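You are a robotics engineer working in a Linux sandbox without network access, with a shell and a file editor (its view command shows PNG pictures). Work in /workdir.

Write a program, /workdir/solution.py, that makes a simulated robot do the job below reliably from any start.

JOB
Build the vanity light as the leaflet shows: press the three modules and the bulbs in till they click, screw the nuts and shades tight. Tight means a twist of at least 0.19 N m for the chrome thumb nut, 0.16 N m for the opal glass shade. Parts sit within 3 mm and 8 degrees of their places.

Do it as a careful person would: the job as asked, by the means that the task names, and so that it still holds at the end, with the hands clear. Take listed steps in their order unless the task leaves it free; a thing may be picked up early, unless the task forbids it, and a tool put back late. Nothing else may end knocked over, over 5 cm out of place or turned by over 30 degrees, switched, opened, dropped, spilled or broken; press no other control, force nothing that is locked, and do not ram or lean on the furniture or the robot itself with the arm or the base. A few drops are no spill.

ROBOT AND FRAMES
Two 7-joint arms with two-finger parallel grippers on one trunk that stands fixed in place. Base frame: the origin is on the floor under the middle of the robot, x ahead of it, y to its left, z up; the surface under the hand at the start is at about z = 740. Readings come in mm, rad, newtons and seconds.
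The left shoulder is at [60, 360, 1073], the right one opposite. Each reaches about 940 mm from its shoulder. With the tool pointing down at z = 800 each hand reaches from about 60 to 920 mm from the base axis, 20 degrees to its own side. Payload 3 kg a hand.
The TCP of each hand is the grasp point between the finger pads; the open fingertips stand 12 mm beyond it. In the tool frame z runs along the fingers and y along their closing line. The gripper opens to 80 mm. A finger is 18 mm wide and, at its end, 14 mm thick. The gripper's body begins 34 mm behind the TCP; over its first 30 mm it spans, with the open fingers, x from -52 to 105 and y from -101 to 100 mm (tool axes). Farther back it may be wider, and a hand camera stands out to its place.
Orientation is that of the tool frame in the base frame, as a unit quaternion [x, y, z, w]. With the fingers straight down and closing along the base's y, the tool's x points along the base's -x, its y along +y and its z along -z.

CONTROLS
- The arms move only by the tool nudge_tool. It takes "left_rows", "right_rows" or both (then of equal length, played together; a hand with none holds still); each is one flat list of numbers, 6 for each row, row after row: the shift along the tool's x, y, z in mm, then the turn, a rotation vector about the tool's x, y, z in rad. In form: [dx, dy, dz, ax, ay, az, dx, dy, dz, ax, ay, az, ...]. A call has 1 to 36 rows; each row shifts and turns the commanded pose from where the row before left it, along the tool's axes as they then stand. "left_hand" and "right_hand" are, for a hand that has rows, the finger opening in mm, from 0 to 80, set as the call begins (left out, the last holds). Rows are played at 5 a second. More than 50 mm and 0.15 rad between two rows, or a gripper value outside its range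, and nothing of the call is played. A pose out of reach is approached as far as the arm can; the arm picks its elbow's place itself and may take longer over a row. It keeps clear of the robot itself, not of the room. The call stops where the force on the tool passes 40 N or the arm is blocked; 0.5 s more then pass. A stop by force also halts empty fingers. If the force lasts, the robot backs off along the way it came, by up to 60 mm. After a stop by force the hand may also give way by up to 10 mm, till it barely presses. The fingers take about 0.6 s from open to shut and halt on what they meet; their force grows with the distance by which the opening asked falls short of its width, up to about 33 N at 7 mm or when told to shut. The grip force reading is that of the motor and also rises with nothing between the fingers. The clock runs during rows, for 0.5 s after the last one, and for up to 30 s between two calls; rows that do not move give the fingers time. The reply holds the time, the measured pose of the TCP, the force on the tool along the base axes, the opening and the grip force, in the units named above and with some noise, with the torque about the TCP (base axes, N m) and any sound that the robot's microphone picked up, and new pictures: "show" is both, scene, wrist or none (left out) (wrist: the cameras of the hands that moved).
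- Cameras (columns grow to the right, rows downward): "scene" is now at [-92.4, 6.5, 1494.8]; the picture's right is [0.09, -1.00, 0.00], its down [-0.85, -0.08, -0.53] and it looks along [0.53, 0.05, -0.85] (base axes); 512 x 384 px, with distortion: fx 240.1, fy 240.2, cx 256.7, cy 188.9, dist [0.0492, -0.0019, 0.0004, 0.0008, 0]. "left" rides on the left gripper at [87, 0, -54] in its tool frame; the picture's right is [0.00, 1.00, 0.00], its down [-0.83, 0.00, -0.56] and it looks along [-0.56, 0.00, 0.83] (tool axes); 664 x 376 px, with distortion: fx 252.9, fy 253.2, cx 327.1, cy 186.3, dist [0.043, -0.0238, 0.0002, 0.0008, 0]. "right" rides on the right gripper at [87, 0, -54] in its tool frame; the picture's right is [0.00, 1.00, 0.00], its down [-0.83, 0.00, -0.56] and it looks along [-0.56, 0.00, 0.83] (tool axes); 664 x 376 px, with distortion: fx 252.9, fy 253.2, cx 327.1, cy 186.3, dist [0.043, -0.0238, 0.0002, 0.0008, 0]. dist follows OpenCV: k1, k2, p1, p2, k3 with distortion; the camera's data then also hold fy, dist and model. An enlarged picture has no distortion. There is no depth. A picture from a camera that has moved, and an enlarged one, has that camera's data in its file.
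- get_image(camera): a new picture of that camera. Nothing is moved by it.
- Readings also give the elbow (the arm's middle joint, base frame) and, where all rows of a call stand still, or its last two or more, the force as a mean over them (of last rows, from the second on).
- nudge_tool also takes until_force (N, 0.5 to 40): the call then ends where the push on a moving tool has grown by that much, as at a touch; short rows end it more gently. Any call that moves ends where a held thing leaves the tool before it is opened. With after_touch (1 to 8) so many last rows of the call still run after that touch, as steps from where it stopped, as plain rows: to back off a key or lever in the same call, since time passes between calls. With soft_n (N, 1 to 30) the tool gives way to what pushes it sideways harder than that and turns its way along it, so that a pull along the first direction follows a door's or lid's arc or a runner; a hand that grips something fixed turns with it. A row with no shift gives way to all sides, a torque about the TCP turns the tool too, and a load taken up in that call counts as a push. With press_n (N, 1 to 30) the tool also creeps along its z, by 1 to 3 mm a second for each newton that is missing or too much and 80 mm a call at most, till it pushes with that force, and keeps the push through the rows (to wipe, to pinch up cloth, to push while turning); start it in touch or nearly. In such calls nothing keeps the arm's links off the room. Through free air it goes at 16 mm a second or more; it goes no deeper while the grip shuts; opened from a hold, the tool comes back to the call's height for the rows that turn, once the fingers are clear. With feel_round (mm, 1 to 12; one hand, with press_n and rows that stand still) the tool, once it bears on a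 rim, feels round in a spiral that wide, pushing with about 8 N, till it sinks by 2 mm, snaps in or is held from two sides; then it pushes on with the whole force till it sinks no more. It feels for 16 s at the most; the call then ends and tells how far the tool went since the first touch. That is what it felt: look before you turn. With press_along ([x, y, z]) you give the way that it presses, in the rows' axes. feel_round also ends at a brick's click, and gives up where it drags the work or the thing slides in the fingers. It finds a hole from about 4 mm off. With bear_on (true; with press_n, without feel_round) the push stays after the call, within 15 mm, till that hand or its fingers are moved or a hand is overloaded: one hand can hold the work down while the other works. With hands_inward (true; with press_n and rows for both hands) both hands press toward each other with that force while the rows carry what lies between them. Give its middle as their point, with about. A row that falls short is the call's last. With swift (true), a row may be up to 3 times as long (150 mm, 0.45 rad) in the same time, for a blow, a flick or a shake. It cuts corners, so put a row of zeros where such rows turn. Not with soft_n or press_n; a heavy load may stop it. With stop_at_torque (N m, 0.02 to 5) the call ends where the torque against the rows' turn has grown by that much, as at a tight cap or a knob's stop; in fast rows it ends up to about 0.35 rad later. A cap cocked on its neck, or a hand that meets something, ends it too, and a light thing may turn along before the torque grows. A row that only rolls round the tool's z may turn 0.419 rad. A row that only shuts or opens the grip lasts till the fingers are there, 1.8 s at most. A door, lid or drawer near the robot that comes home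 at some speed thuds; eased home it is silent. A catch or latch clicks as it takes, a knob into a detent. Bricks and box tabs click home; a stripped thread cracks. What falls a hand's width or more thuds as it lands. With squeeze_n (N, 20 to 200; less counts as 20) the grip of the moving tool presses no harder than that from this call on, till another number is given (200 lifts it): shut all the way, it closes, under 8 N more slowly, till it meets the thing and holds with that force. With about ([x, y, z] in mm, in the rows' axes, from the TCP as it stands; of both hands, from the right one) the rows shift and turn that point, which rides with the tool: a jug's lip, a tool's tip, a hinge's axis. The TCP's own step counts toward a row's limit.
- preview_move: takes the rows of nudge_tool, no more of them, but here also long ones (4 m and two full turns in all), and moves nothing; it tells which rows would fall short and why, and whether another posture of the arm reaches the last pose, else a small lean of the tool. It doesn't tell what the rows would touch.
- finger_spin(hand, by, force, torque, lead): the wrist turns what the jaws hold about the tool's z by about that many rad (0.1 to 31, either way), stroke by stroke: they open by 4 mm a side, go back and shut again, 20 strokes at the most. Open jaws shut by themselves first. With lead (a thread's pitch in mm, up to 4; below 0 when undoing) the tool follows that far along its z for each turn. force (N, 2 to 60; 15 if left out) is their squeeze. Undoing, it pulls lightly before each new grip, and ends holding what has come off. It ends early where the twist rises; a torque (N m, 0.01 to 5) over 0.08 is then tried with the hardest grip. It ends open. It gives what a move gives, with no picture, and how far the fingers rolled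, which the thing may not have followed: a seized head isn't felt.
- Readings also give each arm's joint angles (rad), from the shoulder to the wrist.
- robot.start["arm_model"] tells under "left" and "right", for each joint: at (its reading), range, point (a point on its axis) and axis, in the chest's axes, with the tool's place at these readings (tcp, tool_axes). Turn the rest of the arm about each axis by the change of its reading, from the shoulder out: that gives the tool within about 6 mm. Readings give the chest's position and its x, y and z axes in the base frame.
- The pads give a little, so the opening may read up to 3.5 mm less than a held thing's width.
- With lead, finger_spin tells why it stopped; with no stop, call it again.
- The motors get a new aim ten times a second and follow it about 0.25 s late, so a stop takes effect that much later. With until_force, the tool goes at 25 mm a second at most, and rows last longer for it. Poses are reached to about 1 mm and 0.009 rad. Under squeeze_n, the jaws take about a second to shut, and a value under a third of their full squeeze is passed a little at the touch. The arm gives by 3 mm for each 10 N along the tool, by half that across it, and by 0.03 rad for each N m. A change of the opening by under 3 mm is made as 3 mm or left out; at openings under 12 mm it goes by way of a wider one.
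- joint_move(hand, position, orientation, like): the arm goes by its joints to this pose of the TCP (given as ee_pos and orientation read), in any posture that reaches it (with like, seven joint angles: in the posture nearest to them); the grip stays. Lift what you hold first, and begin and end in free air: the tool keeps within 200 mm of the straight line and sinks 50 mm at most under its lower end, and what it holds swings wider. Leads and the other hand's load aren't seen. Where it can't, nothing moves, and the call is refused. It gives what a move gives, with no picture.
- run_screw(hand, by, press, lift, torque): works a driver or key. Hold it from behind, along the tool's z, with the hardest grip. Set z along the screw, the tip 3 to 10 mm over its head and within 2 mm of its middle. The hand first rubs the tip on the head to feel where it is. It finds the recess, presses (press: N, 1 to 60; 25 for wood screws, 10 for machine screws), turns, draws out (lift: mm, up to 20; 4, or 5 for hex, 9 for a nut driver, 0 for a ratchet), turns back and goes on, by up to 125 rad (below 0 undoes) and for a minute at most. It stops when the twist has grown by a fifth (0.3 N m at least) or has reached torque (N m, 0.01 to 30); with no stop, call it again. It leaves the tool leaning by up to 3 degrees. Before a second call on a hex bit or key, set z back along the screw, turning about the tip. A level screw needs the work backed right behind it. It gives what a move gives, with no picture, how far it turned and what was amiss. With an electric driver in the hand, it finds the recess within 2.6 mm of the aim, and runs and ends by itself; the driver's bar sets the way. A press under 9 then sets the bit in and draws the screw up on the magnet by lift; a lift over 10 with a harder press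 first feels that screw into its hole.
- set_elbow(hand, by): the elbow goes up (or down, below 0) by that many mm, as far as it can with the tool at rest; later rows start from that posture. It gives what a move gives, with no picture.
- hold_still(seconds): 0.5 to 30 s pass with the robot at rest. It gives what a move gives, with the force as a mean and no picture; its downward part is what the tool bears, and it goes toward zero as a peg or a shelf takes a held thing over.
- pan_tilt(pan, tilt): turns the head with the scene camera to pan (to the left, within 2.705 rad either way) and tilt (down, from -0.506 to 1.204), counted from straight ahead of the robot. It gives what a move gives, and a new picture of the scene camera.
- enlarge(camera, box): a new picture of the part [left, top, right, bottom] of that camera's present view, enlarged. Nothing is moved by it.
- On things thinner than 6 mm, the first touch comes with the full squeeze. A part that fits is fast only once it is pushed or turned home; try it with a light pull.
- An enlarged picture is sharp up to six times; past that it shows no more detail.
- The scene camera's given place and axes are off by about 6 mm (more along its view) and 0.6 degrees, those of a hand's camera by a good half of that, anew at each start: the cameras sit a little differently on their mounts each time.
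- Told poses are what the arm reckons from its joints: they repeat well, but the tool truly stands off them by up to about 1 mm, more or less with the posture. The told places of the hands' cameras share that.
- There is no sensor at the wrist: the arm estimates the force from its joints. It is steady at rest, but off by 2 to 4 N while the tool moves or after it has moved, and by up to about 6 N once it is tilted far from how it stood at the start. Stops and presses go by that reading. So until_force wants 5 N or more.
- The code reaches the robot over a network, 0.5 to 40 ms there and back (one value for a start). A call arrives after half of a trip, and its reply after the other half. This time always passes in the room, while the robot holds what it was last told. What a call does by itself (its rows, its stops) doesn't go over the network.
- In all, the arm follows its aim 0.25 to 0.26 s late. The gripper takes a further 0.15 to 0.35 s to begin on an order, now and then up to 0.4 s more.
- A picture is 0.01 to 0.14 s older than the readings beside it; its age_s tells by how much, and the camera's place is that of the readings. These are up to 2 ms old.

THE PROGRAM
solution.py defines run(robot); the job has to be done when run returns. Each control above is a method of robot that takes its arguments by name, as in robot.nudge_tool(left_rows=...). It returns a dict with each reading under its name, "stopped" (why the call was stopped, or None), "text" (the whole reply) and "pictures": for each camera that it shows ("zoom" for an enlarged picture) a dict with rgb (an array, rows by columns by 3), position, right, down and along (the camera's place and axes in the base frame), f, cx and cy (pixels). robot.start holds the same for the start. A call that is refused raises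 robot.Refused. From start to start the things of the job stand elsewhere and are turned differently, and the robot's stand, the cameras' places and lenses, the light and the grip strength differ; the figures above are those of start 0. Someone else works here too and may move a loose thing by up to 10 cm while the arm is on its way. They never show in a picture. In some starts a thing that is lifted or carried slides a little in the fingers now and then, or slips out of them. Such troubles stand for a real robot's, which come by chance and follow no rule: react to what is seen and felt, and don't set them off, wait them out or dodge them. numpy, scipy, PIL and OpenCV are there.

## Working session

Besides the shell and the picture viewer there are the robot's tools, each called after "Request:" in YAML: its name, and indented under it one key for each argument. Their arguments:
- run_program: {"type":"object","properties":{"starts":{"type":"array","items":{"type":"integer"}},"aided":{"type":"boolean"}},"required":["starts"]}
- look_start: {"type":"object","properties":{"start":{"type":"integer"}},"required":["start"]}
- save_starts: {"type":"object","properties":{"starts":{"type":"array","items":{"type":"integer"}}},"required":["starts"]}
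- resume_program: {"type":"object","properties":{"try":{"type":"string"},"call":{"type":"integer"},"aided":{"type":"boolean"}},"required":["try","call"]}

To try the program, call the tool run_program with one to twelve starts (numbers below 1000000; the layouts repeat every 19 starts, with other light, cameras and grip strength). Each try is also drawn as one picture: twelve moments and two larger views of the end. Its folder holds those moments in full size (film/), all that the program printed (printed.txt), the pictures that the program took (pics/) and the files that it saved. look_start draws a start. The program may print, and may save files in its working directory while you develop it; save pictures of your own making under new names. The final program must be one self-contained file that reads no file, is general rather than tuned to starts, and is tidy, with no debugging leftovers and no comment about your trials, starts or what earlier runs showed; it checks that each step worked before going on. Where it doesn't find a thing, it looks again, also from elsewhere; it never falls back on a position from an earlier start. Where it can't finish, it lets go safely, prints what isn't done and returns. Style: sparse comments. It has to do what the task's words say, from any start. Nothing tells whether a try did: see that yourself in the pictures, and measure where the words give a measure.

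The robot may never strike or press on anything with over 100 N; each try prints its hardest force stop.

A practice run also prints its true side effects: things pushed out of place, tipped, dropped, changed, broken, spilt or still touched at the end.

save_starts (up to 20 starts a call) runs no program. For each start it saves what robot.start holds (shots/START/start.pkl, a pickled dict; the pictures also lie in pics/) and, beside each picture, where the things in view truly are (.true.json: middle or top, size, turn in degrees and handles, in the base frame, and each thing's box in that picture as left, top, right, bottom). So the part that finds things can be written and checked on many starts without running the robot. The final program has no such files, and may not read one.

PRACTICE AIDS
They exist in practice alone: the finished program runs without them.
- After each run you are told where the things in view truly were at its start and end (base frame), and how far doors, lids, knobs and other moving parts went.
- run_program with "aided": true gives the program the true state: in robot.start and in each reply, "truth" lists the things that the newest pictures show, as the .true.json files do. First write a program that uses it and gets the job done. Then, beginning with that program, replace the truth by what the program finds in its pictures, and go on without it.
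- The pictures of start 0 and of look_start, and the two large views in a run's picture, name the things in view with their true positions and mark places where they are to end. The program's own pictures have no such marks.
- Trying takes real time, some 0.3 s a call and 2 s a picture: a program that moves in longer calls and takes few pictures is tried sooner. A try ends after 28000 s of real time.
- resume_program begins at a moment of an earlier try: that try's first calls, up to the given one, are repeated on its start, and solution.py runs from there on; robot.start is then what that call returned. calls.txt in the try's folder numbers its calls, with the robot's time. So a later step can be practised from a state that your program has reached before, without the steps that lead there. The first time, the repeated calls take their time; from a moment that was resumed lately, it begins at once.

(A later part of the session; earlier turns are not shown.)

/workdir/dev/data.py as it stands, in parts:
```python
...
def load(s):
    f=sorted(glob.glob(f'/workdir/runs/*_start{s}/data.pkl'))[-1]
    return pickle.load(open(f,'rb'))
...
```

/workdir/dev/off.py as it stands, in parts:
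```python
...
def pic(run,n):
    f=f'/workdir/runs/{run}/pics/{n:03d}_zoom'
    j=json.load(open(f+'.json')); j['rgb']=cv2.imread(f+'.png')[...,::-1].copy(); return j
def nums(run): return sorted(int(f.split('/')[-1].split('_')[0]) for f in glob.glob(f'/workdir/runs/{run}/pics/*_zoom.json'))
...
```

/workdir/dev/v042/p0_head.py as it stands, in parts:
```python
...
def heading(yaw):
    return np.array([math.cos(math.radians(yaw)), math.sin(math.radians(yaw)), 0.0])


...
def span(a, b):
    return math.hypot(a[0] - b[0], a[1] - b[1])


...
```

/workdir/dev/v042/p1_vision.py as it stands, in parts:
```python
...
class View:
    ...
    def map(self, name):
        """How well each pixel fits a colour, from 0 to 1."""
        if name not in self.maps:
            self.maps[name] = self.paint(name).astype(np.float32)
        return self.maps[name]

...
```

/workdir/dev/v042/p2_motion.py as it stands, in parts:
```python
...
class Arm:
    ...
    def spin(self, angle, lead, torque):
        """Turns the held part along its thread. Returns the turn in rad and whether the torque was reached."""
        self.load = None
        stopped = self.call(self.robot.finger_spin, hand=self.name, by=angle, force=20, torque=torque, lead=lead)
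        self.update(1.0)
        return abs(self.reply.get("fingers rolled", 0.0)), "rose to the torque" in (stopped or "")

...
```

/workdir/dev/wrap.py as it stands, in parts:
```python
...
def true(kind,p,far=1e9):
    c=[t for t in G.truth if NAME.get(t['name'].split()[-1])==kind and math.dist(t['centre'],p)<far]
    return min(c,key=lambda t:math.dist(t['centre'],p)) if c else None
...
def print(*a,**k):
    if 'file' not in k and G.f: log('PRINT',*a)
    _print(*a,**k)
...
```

Request:
run_program:
  starts: [95,96,97,98,99,100,101,102,103,104,106,112]
  aided: false

```text
start 95: the program ran to its end; ended at 1809 s after 902 calls; force stops 0; side effects: none; picture: runs/042_start95/film.png
truly, at the start (base frame, mm): lamp base middle [560.0, 26.0, 768.0], turned -91.0 degrees; chrome cover middle [426.0, 91.0, 755.0], turned -91.0 degrees; black seal ring middle [641.0, 132.0, 753.0], turned -91.0 degrees; black seal ring middle [640.0, 58.0, 753.0], turned -91.0 degrees; black seal ring middle [638.0, -16.0, 753.0], turned -91.0 degrees; black dimmer module middle [442.0, -165.0, 750.0], turned -95.0 degrees; red fuse carrier middle [394.0, -324.0, 748.0], turned -104.0 degrees; blue terminal block middle [538.0, -276.0, 749.0], turned 62.0 degrees; chrome thumb nut middle [347.0, -54.0, 748.0], turned 173.0 degrees; chrome thumb nut middle [720.0, 184.0, 748.0], turned 110.0 degrees; capsule bulb middle [466.0, -254.0, 748.0], turned -89.0 degrees; capsule bulb middle [670.0, -326.0, 748.0], turned 73.0 degrees; capsule bulb middle [665.0, -155.0, 748.0], turned -144.0 degrees; opal glass shade middle [719.0, 265.0, 767.0], turned 107.0 degrees; opal glass shade middle [521.0, 462.0, 767.0], turned 107.0 degrees; opal glass shade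 middle [531.0, 311.0, 767.0], turned -83.0 degrees
truly, at the end (base frame, mm): lamp base middle [557.0, 27.0, 768.0], turned -91.0 degrees; chrome cover middle [558.0, 28.0, 761.0], turned -91.0 degrees; black seal ring middle [560.0, 177.0, 780.0], turned -89.0 degrees; black seal ring middle [558.0, 27.0, 780.0], turned -81.0 degrees; black seal ring middle [555.0, -124.0, 780.0], turned -68.0 degrees; black dimmer module middle [558.0, 69.0, 758.0], turned -91.0 degrees; blue terminal block middle [556.0, -82.0, 757.0], turned 89.0 degrees; chrome thumb nut middle [558.0, 102.0, 784.0], turned 157.0 degrees; chrome thumb nut middle [556.0, -48.0, 784.0], turned 167.0 degrees; capsule bulb middle [559.0, 177.0, 815.0], turned -91.0 degrees; capsule bulb middle [555.0, -123.0, 815.0], turned -91.0 degrees; opal glass shade middle [557.0, 27.0, 826.0], turned 33.0 degrees; opal glass shade middle [559.0, 177.0, 826.0], turned 66.0 degrees; opal glass shade middle [555.0, -123.0, 826.0], turned -161.0 degrees
nut tightened to 0.30 N m
nut tightened to 0.32 N m
shade tightened to 0.49 N m
shade tightened to 0.41 N m
shade tightened to 0.63 N m
the vanity light is built

start 96: the program ran to its end; ended at 2009 s after 1021 calls; force stops 0; side effects: none; picture: runs/042_start96/film.png
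truly, at the start (base frame, mm): lamp base middle [508.0, -33.0, 768.0], turned -91.0 degrees; chrome cover middle [371.0, -100.0, 755.0], turned -86.0 degrees; black seal ring middle [632.0, 48.0, 753.0], turned -88.0 degrees; black seal ring middle [634.0, -26.0, 753.0], turned -88.0 degrees; black seal ring middle [637.0, -100.0, 753.0], turned -88.0 degrees; black dimmer module middle [712.0, -383.0, 750.0], turned -91.0 degrees; red fuse carrier middle [622.0, -403.0, 748.0], turned 118.0 degrees; blue terminal block middle [470.0, -288.0, 749.0], turned -52.0 degrees; chrome thumb nut middle [349.0, -529.0, 748.0], turned 56.0 degrees; chrome thumb nut middle [447.0, 246.0, 748.0], turned 70.0 degrees; capsule bulb middle [600.0, -305.0, 751.0], turned -34.0 degrees; capsule bulb middle [513.0, -521.0, 748.0], turned -114.0 degrees; capsule bulb middle [440.0, -134.0, 748.0], turned -41.0 degrees; opal glass shade middle [404.0, 345.0, 767.0], turned 53.0 degrees; opal glass shade middle [616.0, 163.0, 767.0], turned -64.0 degrees; opal glass shade middle [612.0, 293.0, 767.0], turned 163.0 degrees
truly, at the end (base frame, mm): lamp base middle [504.0, -33.0, 768.0], turned -91.0 degrees; chrome cover middle [504.0, -34.0, 761.0], turned -91.0 degrees; black seal ring middle [501.0, -183.0, 780.0], turned -33.0 degrees; black seal ring middle [505.0, -33.0, 780.0], turned -117.0 degrees; black seal ring middle [508.0, 116.0, 780.0], turned -99.0 degrees; black dimmer module middle [505.0, 9.0, 758.0], turned -91.0 degrees; chrome thumb nut middle [506.0, 42.0, 784.0], turned 30.0 degrees; chrome thumb nut middle [503.0, -108.0, 784.0], turned 76.0 degrees; capsule bulb middle [504.0, -33.0, 815.0], turned -92.0 degrees; capsule bulb middle [501.0, -183.0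, 815.0], turned 92.0 degrees; opal glass shade middle [508.0, 117.0, 826.0], turned -116.0 degrees; opal glass shade middle [501.0, -183.0, 826.0], turned 174.0 degrees; opal glass shade middle [504.0, -33.0, 826.0], turned 123.0 degrees
the terminal has been moved; trying again
nut tightened to 0.39 N m
nut tightened to 0.32 N m
shade tightened to 0.50 N m
shade tightened to 0.27 N m
shade tightened to 0.49 N m
the vanity light is built

start 97: the program ran to its end; ended at 1906 s after 944 calls; force stops 0; side effects: none; picture: runs/042_start97/film.png
truly, at the start (base frame, mm): lamp base middle [656.0, 48.0, 768.0], turned -95.0 degrees; chrome cover middle [534.0, 77.0, 755.0], turned -95.0 degrees; black seal ring middle [760.0, 122.0, 753.0], turned -86.0 degrees; black seal ring middle [765.0, 48.0, 753.0], turned -86.0 degrees; black seal ring middle [770.0, -26.0, 753.0], turned -86.0 degrees; black dimmer module middle [523.0, -197.0, 750.0], turned -179.0 degrees; red fuse carrier middle [496.0, -361.0, 748.0], turned -51.0 degrees; blue terminal block middle [817.0, -277.0, 749.0], turned -111.0 degrees; chrome thumb nut middle [793.0, -168.0, 748.0], turned 68.0 degrees; chrome thumb nut middle [590.0, 355.0, 748.0], turned 157.0 degrees; capsule bulb middle [439.0, -125.0, 748.0], turned -107.0 degrees; capsule bulb middle [588.0, -251.0, 748.0], turned -96.0 degrees; capsule bulb middle [444.0, -180.0, 748.0], turned 54.0 degrees; opal glass shade middle [688.0, 354.0, 767.0], turned -12.0 degrees; opal glass shade middle [507.0, 380.0, 767.0], turned 153.0 degrees; opal glass shade middle [845.0, 381.0, 767.0], turned -19.0 degrees
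truly, at the end (base frame, mm): lamp base middle [655.0, 51.0, 768.0], turned -96.0 degrees; chrome cover middle [656.0, 51.0, 761.0], turned -96.0 degrees; black seal ring middle [641.0, -99.0, 780.0], turned -92.0 degrees; black seal ring middle [655.0, 50.0, 780.0], turned -110.0 degrees; black seal ring middle [669.0, 199.0, 780.0], turned -102.0 degrees; blue terminal block middle [644.0, -58.0, 757.0], turned -96.0 degrees; chrome thumb nut middle [662.0, 125.0, 784.0], turned 50.0 degrees; chrome thumb nut middle [647.0, -24.0, 784.0], turned 155.0 degrees; opal glass shade middle [640.0, -99.0, 826.0], turned 84.0 degrees; opal glass shade middle [655.0, 51.0, 826.0], turned 133.0 degrees; opal glass shade middle [669.0, 200.0, 826.0], turned 114.0 degrees
nut tightened to 0.40 N m
nut tightened to 0.32 N m
shade tightened to 0.34 N m
shade tightened to 0.31 N m
shade tightened to 0.32 N m
the vanity light is built

start 98: the program ran to its end; ended at 2237 s after 1159 calls; force stops 0; side effects: none; picture: runs/042_start98/film.png
truly, at the start (base frame, mm): lamp base middle [543.0, 9.0, 768.0], turned -95.0 degrees; chrome cover middle [402.0, -12.0, 755.0], turned -89.0 degrees; black seal ring middle [667.0, 99.0, 753.0], turned -99.0 degrees; black seal ring middle [656.0, 26.0, 753.0], turned -99.0 degrees; black seal ring middle [644.0, -47.0, 753.0], turned -99.0 degrees; black dimmer module middle [673.0, -440.0, 750.0], turned 110.0 degrees; red fuse carrier middle [394.0, -425.0, 748.0], turned 124.0 degrees; blue terminal block middle [518.0, -409.0, 749.0], turned -91.0 degrees; chrome thumb nut middle [672.0, -311.0, 748.0], turned 158.0 degrees; chrome thumb nut middle [685.0, 335.0, 748.0], turned -175.0 degrees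; capsule bulb middle [664.0, -223.0, 748.0], turned 14.0 degrees; capsule bulb middle [629.0, -149.0, 748.0], turned -70.0 degrees; capsule bulb middle [515.0, -264.0, 748.0], turned -164.0 degrees; opal glass shade middle [619.0, 433.0, 767.0], turned -169.0 degrees; opal glass shade middle [567.0, 318.0, 767.0], turned 0.0 degrees; opal glass shade middle [772.0, 274.0, 767.0], turned 78.0 degrees
truly, at the end (base frame, mm): lamp base middle [539.0, 12.0, 768.0], turned -96.0 degrees; chrome cover middle [538.0, 12.0, 761.0], turned -96.0 degrees; black seal ring middle [555.0, 161.0, 780.0], turned -107.0 degrees; black seal ring middle [539.0, 11.0, 780.0], turned -117.0 degrees; black seal ring middle [523.0, -137.0, 780.0], turned -127.0 degrees; chrome thumb nut middle [547.0, 87.0, 784.0], turned 133.0 degrees; chrome thumb nut middle [531.0, -63.0, 784.0], turned -159.0 degrees; capsule bulb middle [554.0, 161.0, 815.0], turned 83.0 degrees; capsule bulb middle [524.0, -137.0, 815.0], turned -96.0 degrees; capsule bulb middle [539.0, 12.0, 815.0], turned -96.0 degrees; opal glass shade middle [554.0, 161.0, 826.0], turned 143.0 degrees; opal glass shade middle [524.0, -137.0, 826.0], turned 138.0 degrees; opal glass shade middle [539.0, 12.0, 826.0], turned 82.0 degrees
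the fuse slipped out of the fingers; trying again
nut tightened to 0.36 N m
nut tightened to 0.39 N m
the bulb did not click; trying again
shade tightened to 0.35 N m
shade tightened to 0.53 N m
shade tightened to 0.37 N m
the vanity light is built

start 99: the program ran to its end; ended at 2103 s after 1072 calls; force stops 1, the hardest at 40 N; side effects: none; picture: runs/042_start99/film.png
truly, at the start (base frame, mm): lamp base middle [551.0, -102.0, 768.0], turned -92.0 degrees; chrome cover middle [411.0, -63.0, 755.0], turned 77.0 degrees; black seal ring middle [682.0, -24.0, 753.0], turned -103.0 degrees; black seal ring middle [666.0, -97.0, 753.0], turned -103.0 degrees; black seal ring middle [650.0, -169.0, 753.0], turned -103.0 degrees; black dimmer module middle [676.0, -398.0, 750.0], turned -119.0 degrees; red fuse carrier middle [463.0, -543.0, 748.0], turned 64.0 degrees; blue terminal block middle [394.0, -515.0, 749.0], turned 66.0 degrees; chrome thumb nut middle [410.0, -326.0, 748.0], turned -61.0 degrees; chrome thumb nut middle [669.0, 86.0, 748.0], turned 121.0 degrees; capsule bulb middle [607.0, -582.0, 748.0], turned -106.0 degrees; capsule bulb middle [648.0, -308.0, 748.0], turned -122.0 degrees; capsule bulb middle [416.0, -398.0, 748.0], turned 89.0 degrees; opal glass shade middle [811.0, 143.0, 767.0], turned -50.0 degrees; opal glass shade middle [726.0, 294.0, 767.0], turned 134.0 degrees; opal glass shade middle [495.0, 262.0, 767.0], turned 106.0 degrees
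truly, at the end (base frame, mm): lamp base middle [549.0, -103.0, 768.0], turned -92.0 degrees; chrome cover middle [548.0, -103.0, 761.0], turned 88.0 degrees; black seal ring middle [556.0, 47.0, 780.0], turned -101.0 degrees; black seal ring middle [549.0, -103.0, 780.0], turned -129.0 degrees; black seal ring middle [543.0, -252.0, 780.0], turned -130.0 degrees; black dimmer module middle [551.0, -61.0, 758.0], turned -93.0 degrees; chrome thumb nut middle [552.0, -28.0, 784.0], turned -98.0 degrees; chrome thumb nut middle [546.0, -178.0, 784.0], turned 123.0 degrees; capsule bulb middle [549.0, -103.0, 815.0], turned -92.0 degrees; capsule bulb middle [543.0, -252.0, 815.0], turned 87.0 degrees; opal glass shade middle [549.0, -103.0, 826.0], turned 112.0 degrees; opal glass shade middle [556.0, 47.0, 826.0], turned 124.0 degrees; opal glass shade middle [543.0, -252.0, 826.0], turned 154.0 degrees
the fuse slipped out of the fingers; trying again
nut tightened to 0.40 N m
the nut has been moved; trying again
nut tightened to 0.41 N m
the bulb has shifted in the fingers; trying again
shade tightened to 0.32 N m
shade tightened to 0.49 N m
shade tightened to 0.62 N m
the vanity light is built

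start 100: the program ran to its end; ended at 1897 s after 964 calls; force stops 1, the hardest at 40 N; side effects: none; picture: runs/042_start100/film.png
truly, at the start (base frame, mm): lamp base middle [528.0, 10.0, 768.0], turned -92.0 degrees; chrome cover middle [440.0, 0.0, 755.0], turned -90.0 degrees; black seal ring middle [702.0, 87.0, 753.0], turned -92.0 degrees; black seal ring middle [699.0, 13.0, 753.0], turned -92.0 degrees; black seal ring middle [697.0, -61.0, 753.0], turned -92.0 degrees; black dimmer module middle [447.0, -349.0, 750.0], turned -111.0 degrees; red fuse carrier middle [383.0, -132.0, 748.0], turned 95.0 degrees; blue terminal block middle [641.0, -144.0, 749.0], turned 83.0 degrees; chrome thumb nut middle [513.0, -363.0, 748.0], turned -149.0 degrees; chrome thumb nut middle [383.0, -5.0, 748.0], turned -179.0 degrees; capsule bulb middle [532.0, -414.0, 748.0], turned 0.0 degrees; capsule bulb middle [673.0, -377.0, 748.0], turned 122.0 degrees; capsule bulb middle [667.0, -227.0, 748.0], turned 26.0 degrees; opal glass shade middle [401.0, 328.0, 767.0], turned -84.0 degrees; opal glass shade middle [652.0, 206.0, 767.0], turned -164.0 degrees; opal glass shade middle [580.0, 422.0, 767.0], turned 36.0 degrees
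truly, at the end (base frame, mm): lamp base middle [525.0, 11.0, 768.0], turned -93.0 degrees; chrome cover middle [524.0, 11.0, 761.0], turned -93.0 degrees; black seal ring middle [518.0, -139.0, 780.0], turned -101.0 degrees; black seal ring middle [525.0, 11.0, 780.0], turned -122.0 degrees; black seal ring middle [532.0, 160.0, 780.0], turned -91.0 degrees; blue terminal block middle [520.0, -98.0, 757.0], turned 88.0 degrees; chrome thumb nut middle [528.0, 86.0, 784.0], turned -124.0 degrees; chrome thumb nut middle [521.0, -64.0, 784.0], turned 171.0 degrees; capsule bulb middle [532.0, 161.0, 815.0], turned -93.0 degrees; capsule bulb middle [518.0, -139.0, 815.0], turned -92.0 degrees; opal glass shade middle [525.0, 11.0, 826.0], turned -161.0 degrees; opal glass shade middle [518.0, -139.0, 826.0], turned 122.0 degrees; opal glass shade middle [532.0, 161.0, 826.0], turned -40.0 degrees
nut tightened to 0.30 N m
nut tightened to 0.36 N m
shade tightened to 0.27 N m
shade tightened to 0.31 N m
the shade slipped out of the fingers; trying again
the fingers did not close on the shade; trying again
shade tightened to 0.29 N m
the vanity light is built

start 101: the program ran to its end; ended at 2041 s after 1009 calls; force stops 0; side effects: none; picture: runs/042_start101/film.png
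truly, at the start (base frame, mm): lamp base middle [525.0, -45.0, 768.0], turned -90.0 degrees; chrome cover middle [374.0, -81.0, 755.0], turned -88.0 degrees; black seal ring middle [609.0, -11.0, 753.0], turned -91.0 degrees; black seal ring middle [607.0, -85.0, 753.0], turned -91.0 degrees; black seal ring middle [605.0, -159.0, 753.0], turned -91.0 degrees; black dimmer module middle [429.0, -398.0, 750.0], turned -16.0 degrees; red fuse carrier middle [632.0, -406.0, 748.0], turned 55.0 degrees; blue terminal block middle [439.0, -326.0, 749.0], turned 37.0 degrees; chrome thumb nut middle [559.0, -524.0, 748.0], turned -62.0 degrees; chrome thumb nut middle [309.0, 42.0, 748.0], turned -100.0 degrees; capsule bulb middle [492.0, -352.0, 748.0], turned -85.0 degrees; capsule bulb middle [458.0, -163.0, 748.0], turned -92.0 degrees; capsule bulb middle [347.0, -452.0, 748.0], turned 66.0 degrees; opal glass shade middle [686.0, 211.0, 767.0], turned -46.0 degrees; opal glass shade middle [713.0, 311.0, 767.0], turned 178.0 degrees; opal glass shade middle [533.0, 369.0, 767.0], turned 38.0 degrees
truly, at the end (base frame, mm): lamp base middle [522.0, -45.0, 768.0], turned -91.0 degrees; chrome cover middle [522.0, -45.0, 761.0], turned -91.0 degrees; black seal ring middle [524.0, 104.0, 780.0], turned -93.0 degrees; black seal ring middle [523.0, -45.0, 780.0], turned -60.0 degrees; black seal ring middle [521.0, -195.0, 780.0], turned -95.0 degrees; chrome thumb nut middle [523.0, 30.0, 784.0], turned -83.0 degrees; chrome thumb nut middle [522.0, -120.0, 784.0], turned -120.0 degrees; capsule bulb middle [521.0, -195.0, 815.0], turned 90.0 degrees; opal glass shade middle [521.0, -195.0, 826.0], turned 87.0 degrees; opal glass shade middle [524.0, 105.0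, 826.0], turned 129.0 degrees; opal glass shade middle [522.0, -45.0, 826.0], turned 22.0 degrees
the fuse has been moved; trying again
nut tightened to 0.32 N m
nut tightened to 0.35 N m
shade tightened to 0.63 N m
shade tightened to 0.46 N m
shade tightened to 0.31 N m
the vanity light is built

start 102: the program ran to its end; ended at 1999 s after 1010 calls; force stops 0; side effects: none; picture: runs/042_start102/film.png
truly, at the start (base frame, mm): lamp base middle [455.0, 50.0, 768.0], turned -90.0 degrees; chrome cover middle [314.0, 33.0, 755.0], turned 74.0 degrees; black seal ring middle [549.0, 101.0, 753.0], turned -89.0 degrees; black seal ring middle [550.0, 27.0, 753.0], turned -89.0 degrees; black seal ring middle [552.0, -47.0, 753.0], turned -89.0 degrees; black dimmer module middle [400.0, -373.0, 750.0], turned -166.0 degrees; red fuse carrier middle [404.0, -213.0, 748.0], turned -28.0 degrees; blue terminal block middle [300.0, -355.0, 749.0], turned -50.0 degrees; chrome thumb nut middle [446.0, -449.0, 748.0], turned -155.0 degrees; chrome thumb nut middle [745.0, 304.0, 748.0], turned 159.0 degrees; capsule bulb middle [463.0, -275.0, 751.0], turned -151.0 degrees; capsule bulb middle [242.0, -298.0, 748.0], turned -64.0 degrees; capsule bulb middle [365.0, -270.0, 748.0], turned -136.0 degrees; opal glass shade middle [489.0, 361.0, 767.0], turned 91.0 degrees; opal glass shade middle [280.0, 300.0, 767.0], turned 178.0 degrees; opal glass shade middle [388.0, 442.0, 767.0], turned 141.0 degrees
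truly, at the end (base frame, mm): lamp base middle [453.0, 51.0, 768.0], turned -90.0 degrees; chrome cover middle [453.0, 50.0, 761.0], turned 90.0 degrees; black seal ring middle [453.0, -100.0, 780.0], turned -92.0 degrees; black seal ring middle [454.0, 50.0, 780.0], turned -91.0 degrees; black seal ring middle [454.0, 200.0, 780.0], turned -89.0 degrees; chrome thumb nut middle [453.0, 126.0, 784.0], turned 139.0 degrees; chrome thumb nut middle [453.0, -24.0, 784.0], turned -154.0 degrees; capsule bulb middle [453.0, -99.0, 815.0], turned 90.0 degrees; opal glass shade middle [453.0, -99.0, 826.0], turned -101.0 degrees; opal glass shade middle [453.0, 51.0, 826.0], turned -135.0 degrees; opal glass shade middle [454.0, 201.0, 826.0], turned 97.0 degrees
the dimmer has been moved; trying again
there was no room to grip the cover; trying again
nut tightened to 0.30 N m
nut tightened to 0.34 N m
shade tightened to 0.56 N m
shade tightened to 0.56 N m
shade tightened to 0.35 N m
the vanity light is built

start 103: the program ran to its end; ended at 1908 s after 935 calls; force stops 0; side effects: none; picture: runs/042_start103/film.png
truly, at the start (base frame, mm): lamp base middle [616.0, 66.0, 768.0], turned -91.0 degrees; chrome cover middle [511.0, 88.0, 755.0], turned -91.0 degrees; black seal ring middle [702.0, 124.0, 753.0], turned -90.0 degrees; black seal ring middle [702.0, 50.0, 753.0], turned -90.0 degrees; black seal ring middle [702.0, -24.0, 753.0], turned -90.0 degrees; black dimmer module middle [453.0, -203.0, 750.0], turned 78.0 degrees; red fuse carrier middle [483.0, -279.0, 748.0], turned 168.0 degrees; blue terminal block middle [440.0, -131.0, 749.0], turned 179.0 degrees; chrome thumb nut middle [508.0, -229.0, 748.0], turned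 -120.0 degrees; chrome thumb nut middle [547.0, 502.0, 748.0], turned 105.0 degrees; capsule bulb middle [743.0, -128.0, 748.0], turned -6.0 degrees; capsule bulb middle [571.0, -206.0, 748.0], turned 19.0 degrees; capsule bulb middle [618.0, -400.0, 748.0], turned 156.0 degrees; opal glass shade middle [745.0, 214.0, 767.0], turned 61.0 degrees; opal glass shade middle [670.0, 381.0, 767.0], turned 138.0 degrees; opal glass shade middle [493.0, 404.0, 767.0], turned 109.0 degrees
truly, at the end (base frame, mm): lamp base middle [611.0, 64.0, 768.0], turned -92.0 degrees; chrome cover middle [610.0, 64.0, 761.0], turned -92.0 degrees; black seal ring middle [606.0, -85.0, 780.0], turned -167.0 degrees; black seal ring middle [610.0, 64.0, 780.0], turned -106.0 degrees; black seal ring middle [614.0, 214.0, 780.0], turned -100.0 degrees; chrome thumb nut middle [609.0, -11.0, 784.0], turned -135.0 degrees; chrome thumb nut middle [613.0, 139.0, 784.0], turned 175.0 degrees; capsule bulb middle [611.0, 64.0, 815.0], turned -92.0 degrees; opal glass shade middle [615.0, 214.0, 826.0], turned 80.0 degrees; opal glass shade middle [606.0, -86.0, 826.0], turned 134.0 degrees; opal glass shade middle [611.0, 64.0, 826.0], turned 138.0 degrees
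nut tightened to 0.38 N m
nut tightened to 0.32 N m
there was no room to grip the shade; trying again
shade tightened to 0.43 N m
shade tightened to 0.26 N m
there was no room to grip the shade; trying again
shade tightened to 0.42 N m
the vanity light is built

start 104: the program ran to its end; ended at 1944 s after 968 calls; force stops 0; side effects: none; picture: runs/042_start104/film.png
truly, at the start (base frame, mm): lamp base middle [603.0, 117.0, 768.0], turned -91.0 degrees; chrome cover middle [513.0, 59.0, 755.0], turned -89.0 degrees; black seal ring middle [709.0, 51.0, 753.0], turned -81.0 degrees; black seal ring middle [720.0, -22.0, 753.0], turned -81.0 degrees; black seal ring middle [732.0, -95.0, 753.0], turned -81.0 degrees; black dimmer module middle [770.0, -249.0, 750.0], turned 59.0 degrees; red fuse carrier middle [423.0, -150.0, 748.0], turned 158.0 degrees; blue terminal block middle [582.0, -374.0, 749.0], turned 105.0 degrees; chrome thumb nut middle [414.0, -22.0, 748.0], turned 156.0 degrees; chrome thumb nut middle [443.0, 184.0, 748.0], turned -16.0 degrees; capsule bulb middle [420.0, -301.0, 748.0], turned -79.0 degrees; capsule bulb middle [517.0, -274.0, 748.0], turned -51.0 degrees; capsule bulb middle [473.0, -213.0, 748.0], turned -153.0 degrees; opal glass shade middle [742.0, 250.0, 767.0], turned -32.0 degrees; opal glass shade middle [722.0, 417.0, 767.0], turned 43.0 degrees; opal glass shade middle [619.0, 438.0, 767.0], turned -86.0 degrees
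truly, at the end (base frame, mm): lamp base middle [600.0, 116.0, 768.0], turned -91.0 degrees; chrome cover middle [599.0, 117.0, 761.0], turned -91.0 degrees; black seal ring middle [597.0, -33.0, 780.0], turned -80.0 degrees; black seal ring middle [601.0, 116.0, 780.0], turned -103.0 degrees; black seal ring middle [603.0, 266.0, 780.0], turned -78.0 degrees; black dimmer module middle [601.0, 158.0, 758.0], turned 89.0 degrees; chrome thumb nut middle [602.0, 191.0, 784.0], turned 143.0 degrees; chrome thumb nut middle [599.0, 41.0, 784.0], turned -22.0 degrees; opal glass shade middle [597.0, -34.0, 826.0], turned -136.0 degrees; opal glass shade middle [603.0, 266.0, 826.0], turned 87.0 degrees; opal glass shade middle [600.0, 116.0, 826.0], turned -128.0 degrees
nut tightened to 0.36 N m
nut tightened to 0.31 N m
shade tightened to 0.26 N m
shade tightened to 0.37 N m
shade tightened to 0.33 N m
the vanity light is built

start 106: the program ran to its end; ended at 1910 s after 958 calls; force stops 0; side effects: none; picture: runs/042_start106/film.png
truly, at the start (base frame, mm): lamp base middle [647.0, -58.0, 768.0], turned -89.0 degrees; chrome cover middle [558.0, -71.0, 755.0], turned -91.0 degrees; black seal ring middle [795.0, -8.0, 753.0], turned -94.0 degrees; black seal ring middle [790.0, -82.0, 753.0], turned -94.0 degrees; black seal ring middle [785.0, -155.0, 753.0], turned -94.0 degrees; black dimmer module middle [478.0, -292.0, 750.0], turned 34.0 degrees; red fuse carrier middle [638.0, -405.0, 748.0], turned -142.0 degrees; blue terminal block middle [816.0, -472.0, 749.0], turned 118.0 degrees; chrome thumb nut middle [601.0, -541.0, 748.0], turned 143.0 degrees; chrome thumb nut middle [805.0, 80.0, 748.0], turned -11.0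 degrees; capsule bulb middle [740.0, -249.0, 748.0], turned 130.0 degrees; capsule bulb middle [575.0, -457.0, 748.0], turned -121.0 degrees; capsule bulb middle [489.0, -459.0, 748.0], turned 162.0 degrees; opal glass shade middle [711.0, 289.0, 767.0], turned -98.0 degrees; opal glass shade middle [529.0, 366.0, 767.0], turned -84.0 degrees; opal glass shade middle [604.0, 224.0, 767.0], turned 163.0 degrees
truly, at the end (base frame, mm): lamp base middle [646.0, -58.0, 768.0], turned -90.0 degrees; chrome cover middle [645.0, -58.0, 761.0], turned -89.0 degrees; black seal ring middle [644.0, 91.0, 780.0], turned -153.0 degrees; black seal ring middle [645.0, -59.0, 780.0], turned -128.0 degrees; black seal ring middle [647.0, -209.0, 780.0], turned -118.0 degrees; chrome thumb nut middle [645.0, 17.0, 784.0], turned 130.0 degrees; chrome thumb nut middle [646.0, -133.0, 784.0], turned 92.0 degrees; capsule bulb middle [647.0, -208.0, 815.0], turned 91.0 degrees; opal glass shade middle [646.0, -58.0, 826.0], turned -176.0 degrees; opal glass shade middle [644.0, 92.0, 826.0], turned -97.0 degrees; opal glass shade middle [647.0, -208.0, 826.0], turned 178.0 degrees
nut tightened to 0.31 N m
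nut tightened to 0.29 N m
shade tightened to 0.68 N m
shade tightened to 0.45 N m
shade tightened to 0.41 N m
the vanity light is built

start 112: the program ran to its end; ended at 1928 s after 961 calls; force stops 0; side effects: none; picture: runs/042_start112/film.png
truly, at the start (base frame, mm): lamp base middle [551.0, 49.0, 768.0], turned -94.0 degrees; chrome cover middle [457.0, 56.0, 755.0], turned -89.0 degrees; black seal ring middle [640.0, 103.0, 753.0], turned -90.0 degrees; black seal ring middle [640.0, 29.0, 753.0], turned -90.0 degrees; black seal ring middle [640.0, -45.0, 753.0], turned -90.0 degrees; black dimmer module middle [370.0, -91.0, 750.0], turned 168.0 degrees; red fuse carrier middle [398.0, -289.0, 748.0], turned -52.0 degrees; blue terminal block middle [432.0, -423.0, 749.0], turned -113.0 degrees; chrome thumb nut middle [591.0, -444.0, 748.0], turned 144.0 degrees; chrome thumb nut middle [544.0, 368.0, 748.0], turned 89.0 degrees; capsule bulb middle [703.0, 29.0, 748.0], turned -43.0 degrees; capsule bulb middle [452.0, -221.0, 748.0], turned -148.0 degrees; capsule bulb middle [683.0, -263.0, 748.0], turned -14.0 degrees; opal glass shade middle [470.0, 430.0, 767.0], turned 66.0 degrees; opal glass shade middle [701.0, 247.0, 767.0], turned 91.0 degrees; opal glass shade middle [583.0, 473.0, 767.0], turned 28.0 degrees
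truly, at the end (base frame, mm): lamp base middle [547.0, 47.0, 768.0], turned -94.0 degrees; chrome cover middle [547.0, 48.0, 761.0], turned -94.0 degrees; black seal ring middle [535.0, -102.0, 780.0], turned -107.0 degrees; black seal ring middle [547.0, 48.0, 780.0], turned -96.0 degrees; black seal ring middle [559.0, 196.0, 780.0], turned -91.0 degrees; black dimmer module middle [550.0, 89.0, 758.0], turned 86.0 degrees; chrome thumb nut middle [553.0, 122.0, 784.0], turned 114.0 degrees; chrome thumb nut middle [541.0, -27.0, 784.0], turned 131.0 degrees; capsule bulb middle [547.0, 47.0, 815.0], turned 86.0 degrees; capsule bulb middle [535.0, -102.0, 815.0], turned 86.0 degrees; capsule bulb middle [559.0, 197.0, 815.0], turned -95.0 degrees; opal glass shade middle [547.0, 47.0, 826.0], turned 106.0 degrees; opal glass shade middle [535.0, -102.0, 826.0], turned 82.0 degrees; opal glass shade middle [559.0, 197.0, 826.0], turned -54.0 degrees
nut tightened to 0.38 N m
nut tightened to 0.29 N m
shade tightened to 0.39 N m
shade tightened to 0.51 N m
shade tightened to 0.31 N m
the vanity light is built
```

View /workdir/runs/042_start98/film.png

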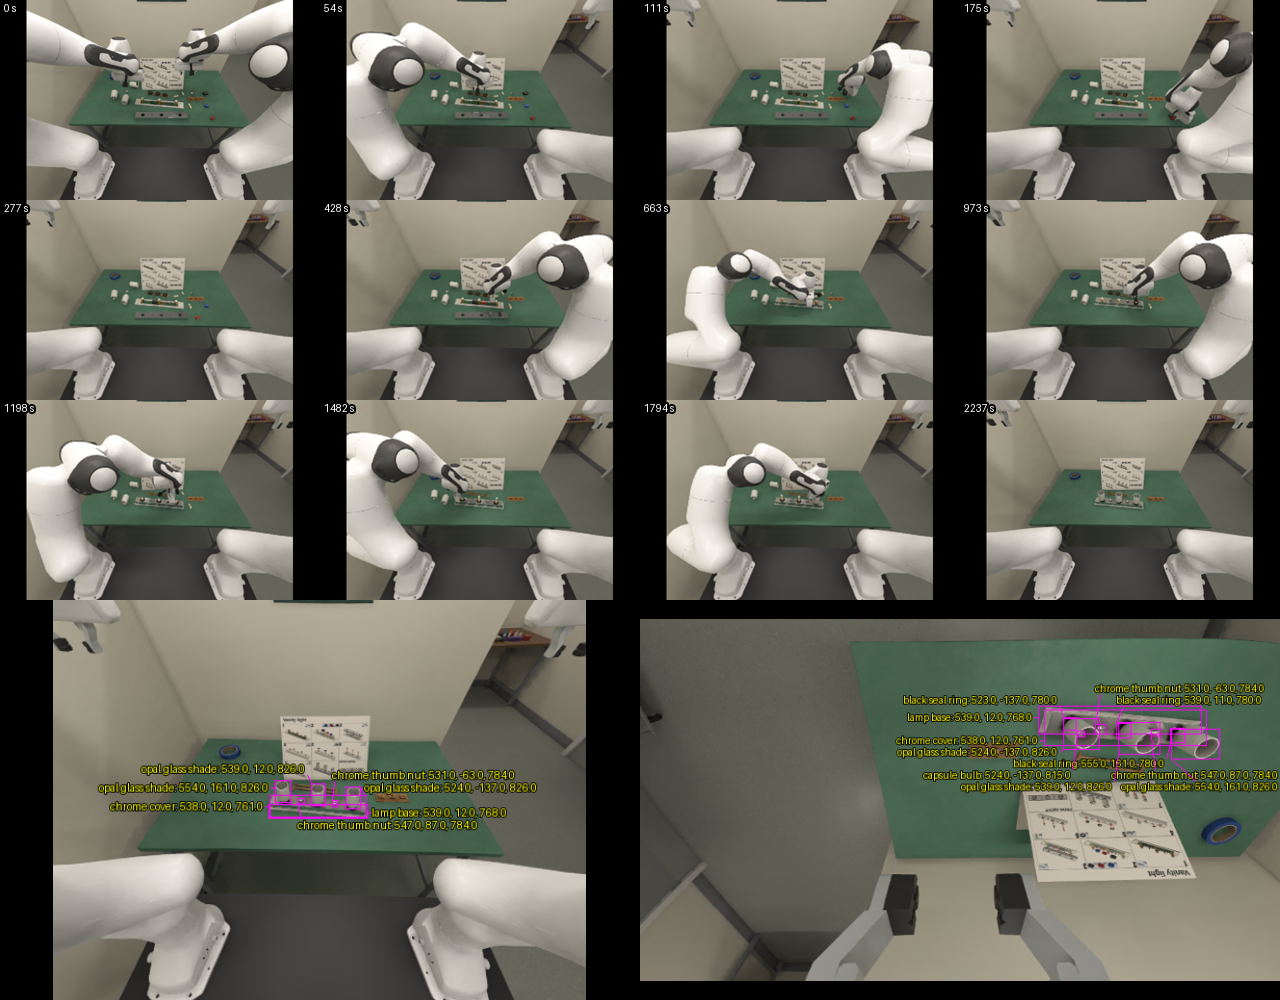

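```bash
cd /workdir/runs; ls 042_start99; head -5 042_start99/calls.txt; grep -n -i -B3 -A3 "force\b.*stop\|stopped\|40 N" 042_start99/calls.txt | cut -c1-220 | head -30; cat ../dev/off.py ../dev/seq.py
```

```text
calls.txt
film
film.png
pics
printed.txt
solution.py
1 2.3 s joint_move
2 3.3 s nudge_tool
3 4.8 s joint_move
4 5.7 s nudge_tool
5 5.8 s enlarge
"""offline helpers for final-build runs: from off import *"""
import glob,json,numpy as np,cv2
src=''.join(open('/workdir/dev/'+f).read() for f in ('p0_head.py','p1_vision.py','p2_motion.py','p3_bench.py','p4_cell.py','p5_job.py'))
exec(src)
np.set_printoptions(precision=1,suppress=True,linewidth=200)
def pic(run,n):
    f=f'/workdir/runs/{run}/pics/{n:03d}_zoom'
    j=json.load(open(f+'.json')); j['rgb']=cv2.imread(f+'.png')[...,::-1].copy(); return j
def nums(run): return sorted(int(f.split('/')[-1].split('_')[0]) for f in glob.glob(f'/workdir/runs/{run}/pics/*_zoom.json'))
def view(run,n,green=None): return View(pic(run,n),np.zeros(6),green)
def tiles(run,P,a,b,R=60,S=200,cols=7,most=42,ns=None,out='/tmp/a.png'):
    T=[];P=np.array(P,float)
    for n in ns or nums(run):
        if not ns and not a<=n<=b: continue
        j=pic(run,n); d=P-j['position']; z=d@j['along']
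        u,v=d@j['right']/z*j['f']+j['cx'],d@j['down']/z*j['f']+j['cy']; im=j['rgb'][...,::-1].copy()
        if z>0 and 0<u<im.shape[1] and 0<v<im.shape[0]:
            r=int(R*j['f']/z); t=cv2.resize(cv2.getRectSubPix(im,(2*r,2*r),(u,v)),(S,S),interpolation=cv2.INTER_CUBIC)
            cv2.putText(t,f"{n}",(2,14),0,0.5,(0,255,255),1); T.append(t)
    T=T[:most]
    while len(T)%cols: T.append(T[0]*0)
    im=np.vstack([np.hstack(T[i:i+cols]) for i in range(0,len(T),cols)]); cv2.imwrite(out,im); return im
def tool_pose(j):
    u,_,vt=np.linalg.svd(np.c_[j['right'],j['down'],j['along']]); A=u@vt
    axes=A@CAMERA_AXES.T; u,_,vt=np.linalg.svd(axes); axes=u@vt
    return np.array(j['position'])-axes@CAMERA,axes
def mask_fingers(v,pos,axes,gap,show_load=False):
    inner=gap/2-(0 if show_load else 2)
    finger=np.vstack([block((-11,11),(inner,inner+19),(13.5,-8)),block((-15,15),(inner,inner+34),(-34,))])
    for p in (finger,finger*(1,-1,1)): v.hide(p@axes.T+pos)
import pickle,time
class RB:
    start=pickle.load(open('/workdir/shots/0/start.pkl','rb'))
    class Refused(Exception): pass
def d_pose(p): return p and f"{p.pos} y{wrap(p.yaw):.0f} t{p.tilt:.0f}"
def d_plan(p): return f"{p.arm.name} {d_pose(p.grip)} open {p.opening:.0f} room {p.room} worth {p.worth:.1f} -> {d_pose(p.place)}"
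def wanted(j,k,along=0):
    if k in MODULES: return partial(j.grips,arms=j.arms_for(MODULE_PLACES[k],770),turns=(0,180))
    if k=='cover': return partial(j.grips,arms=j.arms_for(0,776),turns=(0,180))
    if k=='bulb': return partial(j.grips,arms=[j.other(a) for a in j.arms_for(along,835)],turns=(180,),ahead=-8)
    return partial(j.grips,arms=j.arms_for(along,800),turns=ANY_TURN)
def mview(run,n,gap=80,green=None):
    j=pic(run,n); v=View(j,np.zeros(6),green); mask_fingers(v,*tool_pose(j),gap); return v
def rebuild(run,survey,lamp,want,covered=True):
    j=Job(RB); b=j.bench; b.lamp=Thing(FORMS['base'][0],np.array([lamp[0],lamp[1],743.]),lamp[2]); b.covered=covered
    b.wanted={k:want.get(k,0) for k in b.wanted}
    V=[mview(run,n) for n in survey]; b.chart(V); b.list_things(V); b.chart(V); return j
def show_map(b,without=None,centre=None,R=300,out='/tmp/a.png'):
    h=b.relief(without).heights; im=cv2.applyColorMap(np.uint8(np.clip(np.sqrt(h)*15,0,255)),cv2.COLORMAP_JET); im[~b.top&(h==0)]=0
    if centre is not None:
        i,k=cell_index(np.array(centre)); r=int(R/2); im=im[max(i-r,0):i+r,max(k-r,0):k+r]
    im=cv2.resize(im[::-1,::-1],None,fx=2,fy=2,interpolation=cv2.INTER_NEAREST); cv2.imwrite(out,im); return im
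"""seq.py RUN t0 t1 : contact sheet of the zoom pictures in a time range"""
import sys
from off import *
R=sys.argv[1]; a,b=int(sys.argv[2]),int(sys.argv[3])
E=[l.split() for l in open(f'/workdir/runs/{R}/calls.txt') if 'enlarge' in l]; calls={n:(int(e[0]),float(e[1])) for n,e in zip(nums(R),E)}
T=[]
for n in nums(R):
    if a<=calls[n][1]<=b:
        j=pic(R,n); im=cv2.resize(j['rgb'][...,::-1],(266,150),interpolation=cv2.INTER_AREA)
        p=np.array(j['position']); al=np.array(j['along']); c=p+al*(748-p[2])/al[2]
        cv2.putText(im,f"p{n} c{calls[n][0]} t{calls[n][1]:.0f} {c[0]:.0f},{c[1]:.0f}",(2,12),0,0.42,(0,255,255),1); T.append(im)
print(len(T)); T=T[:48]
while len(T)%6: T.append(T[0]*0)
cv2.imwrite('/tmp/a.png',np.vstack([np.hstack(T[i:i+6]) for i in range(0,len(T),6)]))
```

```bash
cd /workdir/dev; cat > chk.py <<'EOF'
"""chk.py BATCH start:x,y,yaw ... : the lamp just before the cover and just before the first shade"""
import sys
from off import *
rows=[]
for a in sys.argv[2:]:
    s,l=a.split(':'); x,y,yaw=map(float,l.split(',')); R=f'{sys.argv[1]}_start{s}'
    C=[l.split() for l in open(f'/workdir/runs/{R}/calls.txt')]
    E=dict(zip(nums(R),[int(c[0]) for c in C if 'enlarge' in c])); spins=[int(c[0]) for c in C if 'finger_spin' in c]
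    shade=spins[int(np.argmax(np.diff(spins)))+1]
    def rect(n,z):
        j=pic(R,n); u,v=np.meshgrid(np.linspace(-200,200,620),np.linspace(-38,38,118))
        P=np.array([x,y,z])+u[...,None]*heading(yaw)+v[...,None]*heading(yaw-90); d=P-j['position']; zz=d@j['along']
        U,V=d@j['right']/zz*j['f']+j['cx'],d@j['down']/zz*j['f']+j['cy']
        ok=((U>0)&(U<664)&(V>0)&(V<376)&(zz>0)).mean()
        return cv2.remap(j['rgb'][...,::-1].copy(),U.astype('f4'),V.astype('f4'),cv2.INTER_LINEAR),ok
    def lampish(n):
        j=json.load(open(f'/workdir/runs/{R}/pics/{n:03d}_zoom.json')); p=j['position']
        return 960<p[2]<1040 and span(p,(x,y))<170 and j['f']<270
    L=[n for n in nums(R) if lampish(n)]
    def blue(im): im=im.astype(float); return ((im[...,0]>1.35*im[...,2])&(im[...,0]>1.15*im[...,1])).mean()
    pre=[n for n in L if E[n]<spins[0] and blue(rect(n,765)[0])>0.008][-1]
    last=[n for n in L if E[n]<shade][-1]
    ims=[rect(pre,765)[0],rect(last,800)[0]]
    cv2.putText(ims[0],s,(2,14),0,0.55,(0,255,255),1); rows.append(np.hstack(ims))
cv2.imwrite('/tmp/a.png',np.vstack(rows))
EOF
python3 chk.py 042 95:557,27,-91 96:504,-33,-91 97:655,51,-96 98:539,12,-96 99:549,-103,-92 100:525,11,-93 101:522,-45,-91 102:453,51,-90 103:611,64,-92 104:600,116,-91 106:646,-58,-90 112:547,47,-94
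```

```text
(no output)
```

View /tmp/a.png

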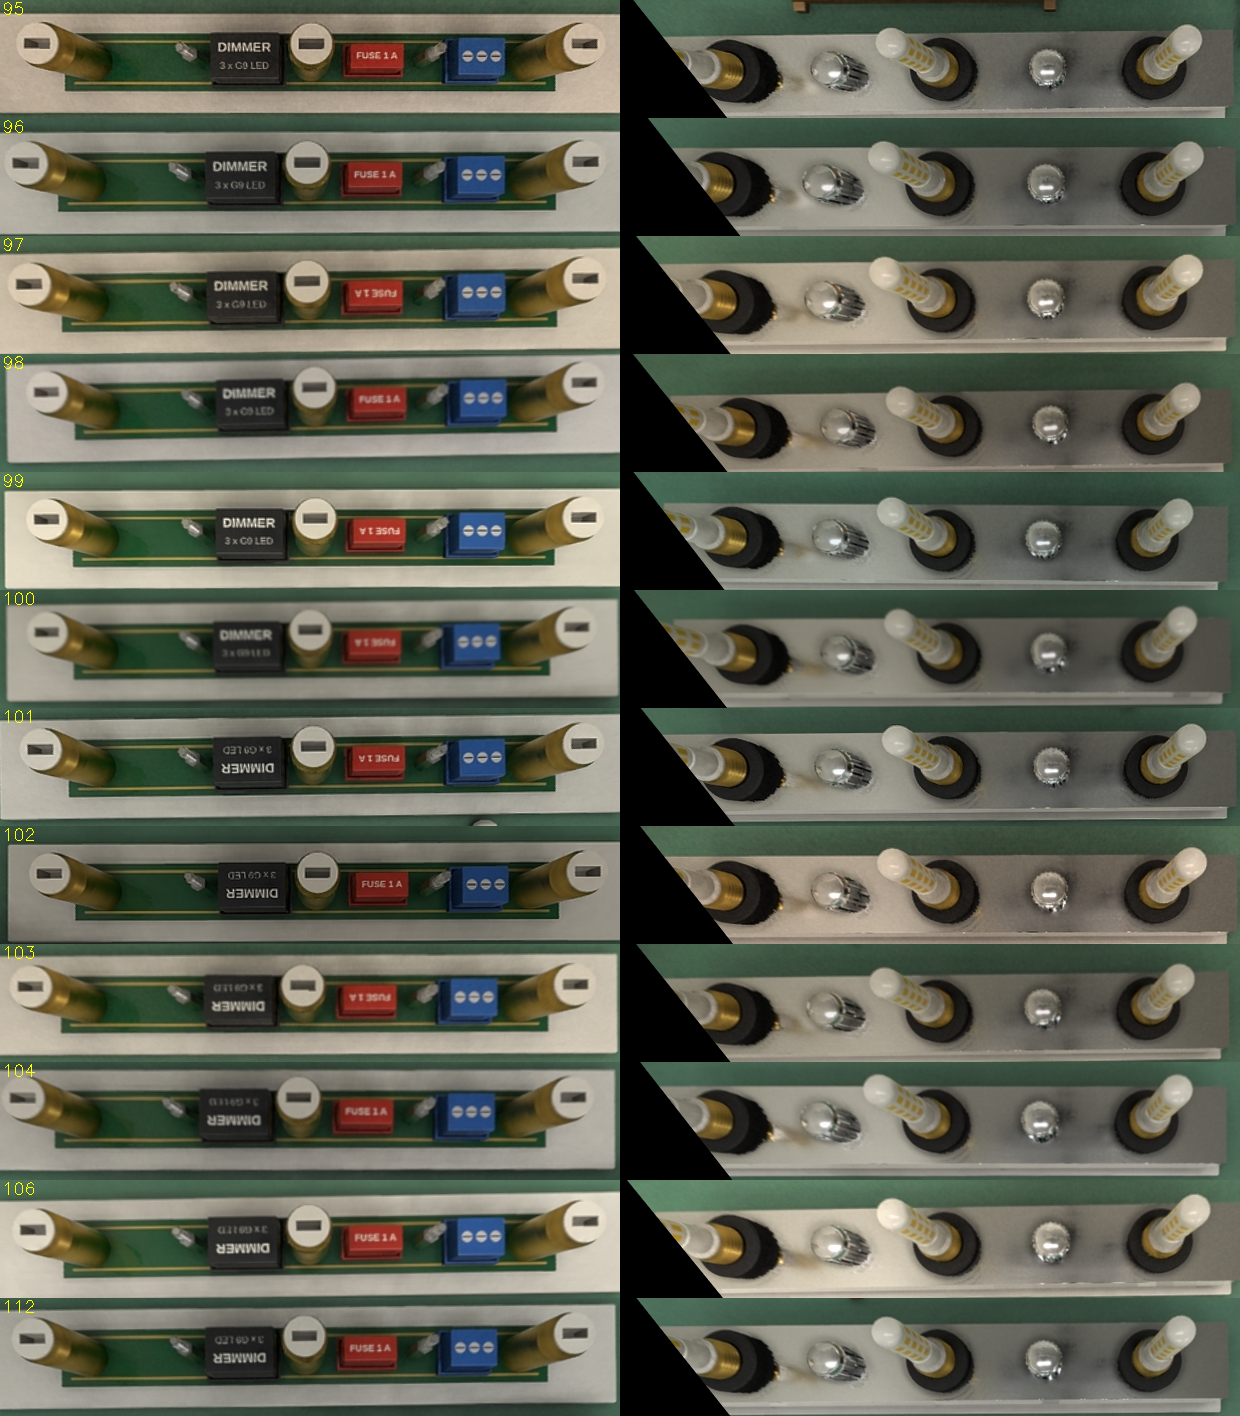

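```bash
cd /workdir; ls . shots/0 shots/0/pics | head -60; python3 - <<'EOF'
import json,glob
f=sorted(glob.glob('/workdir/shots/0/pics/*scene*.true.json'))[0]
j=json.load(open(f)); print(type(j), list(j)[:5] if isinstance(j,dict) else len(j))
T=j['things'] if isinstance(j,dict) else j
for t in T:
    if any(k in t['name'] for k in ('module','base','carrier')): print(t)
if isinstance(j,dict): print({k:v for k,v in j.items() if k!='things'})
EOF
ls dev/*.png /workdir/*.png 2>/dev/null | head
```

```text
.:
__pycache__
dev
pics
runs
shots
solution.py
start0

shots/0:
pics
start.pkl

shots/0/pics:
000_left.json
000_left.png
000_left.true.json
000_right.json
000_right.png
000_right.true.json
000_scene.json
000_scene.png
000_scene.true.json
<class 'dict'> ['time_s', 'things']
{'name': 'lamp base', 'centre': [560.0, 26.0, 768.0], 'size': [440.0, 70.0, 57.0], 'yaw': -91.0, 'tilt': 0, 'foot_top_z': [740.0, 797.0], 'box': [212, 135, 321, 162]}
{'name': 'black dimmer module', 'centre': [442.0, -165.0, 750.0], 'size': [44.0, 30.0, 20.0], 'yaw': -95.0, 'tilt': 0, 'foot_top_z': [740.0, 760.0], 'box': [308, 171, 321, 183]}
{'name': 'red fuse carrier', 'centre': [394.0, -324.0, 748.0], 'size': [34.0, 16.0, 20.0], 'yaw': -104.0, 'tilt': 90, 'foot_top_z': [740.0, 756.0], 'box': [354, 187, 366, 196]}
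{'time_s': 0.0}
```

```bash
cd /workdir; ls pics | head -20; ls runs | head -8; ls runs/001*/pics 2>/dev/null | head -20
```

```text
002_start1
003_start0
004_start0
005_start0
006_start0
007_start0
008_start0
009_start0
```

```bash
cd /workdir; ls -la pics | head; ls runs/002_start1 runs/002_start1/pics | head -40; ls runs/003_start0/pics | head -30
```

```text
total 8
drwxr-xr-x 2 agent agent 4096 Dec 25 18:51 .
drwxr-xr-x 8 agent agent 4096 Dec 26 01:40 ..
runs/002_start1:
pics

runs/002_start1/pics:
000_left.json
000_left.png
000_right.json
000_right.png
000_scene.json
000_scene.png
000_left.json
000_left.png
000_right.json
000_right.png
000_scene.json
000_scene.png
001_zoom.json
001_zoom.png
002_zoom.json
002_zoom.png
003_zoom.json
003_zoom.png
004_zoom.json
004_zoom.png
005_zoom.json
005_zoom.png
006_zoom.json
006_zoom.png
```

```bash
cd /workdir/dev; python3 - <<'EOF'
import glob,cv2,numpy as np
F=sorted(glob.glob('/workdir/runs/003_start0/pics/*_zoom.png'))[:6]
ims=[cv2.resize(cv2.imread(f),(440,300)) for f in F]
while len(ims)%3: ims.append(ims[0]*0)
cv2.imwrite('/tmp/a.png',np.vstack([np.hstack(ims[i:i+3]) for i in range(0,len(ims),3)])); print(F)
EOF
```

```text
['/workdir/runs/003_start0/pics/001_zoom.png', '/workdir/runs/003_start0/pics/002_zoom.png', '/workdir/runs/003_start0/pics/003_zoom.png', '/workdir/runs/003_start0/pics/004_zoom.png', '/workdir/runs/003_start0/pics/005_zoom.png', '/workdir/runs/003_start0/pics/006_zoom.png']
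```

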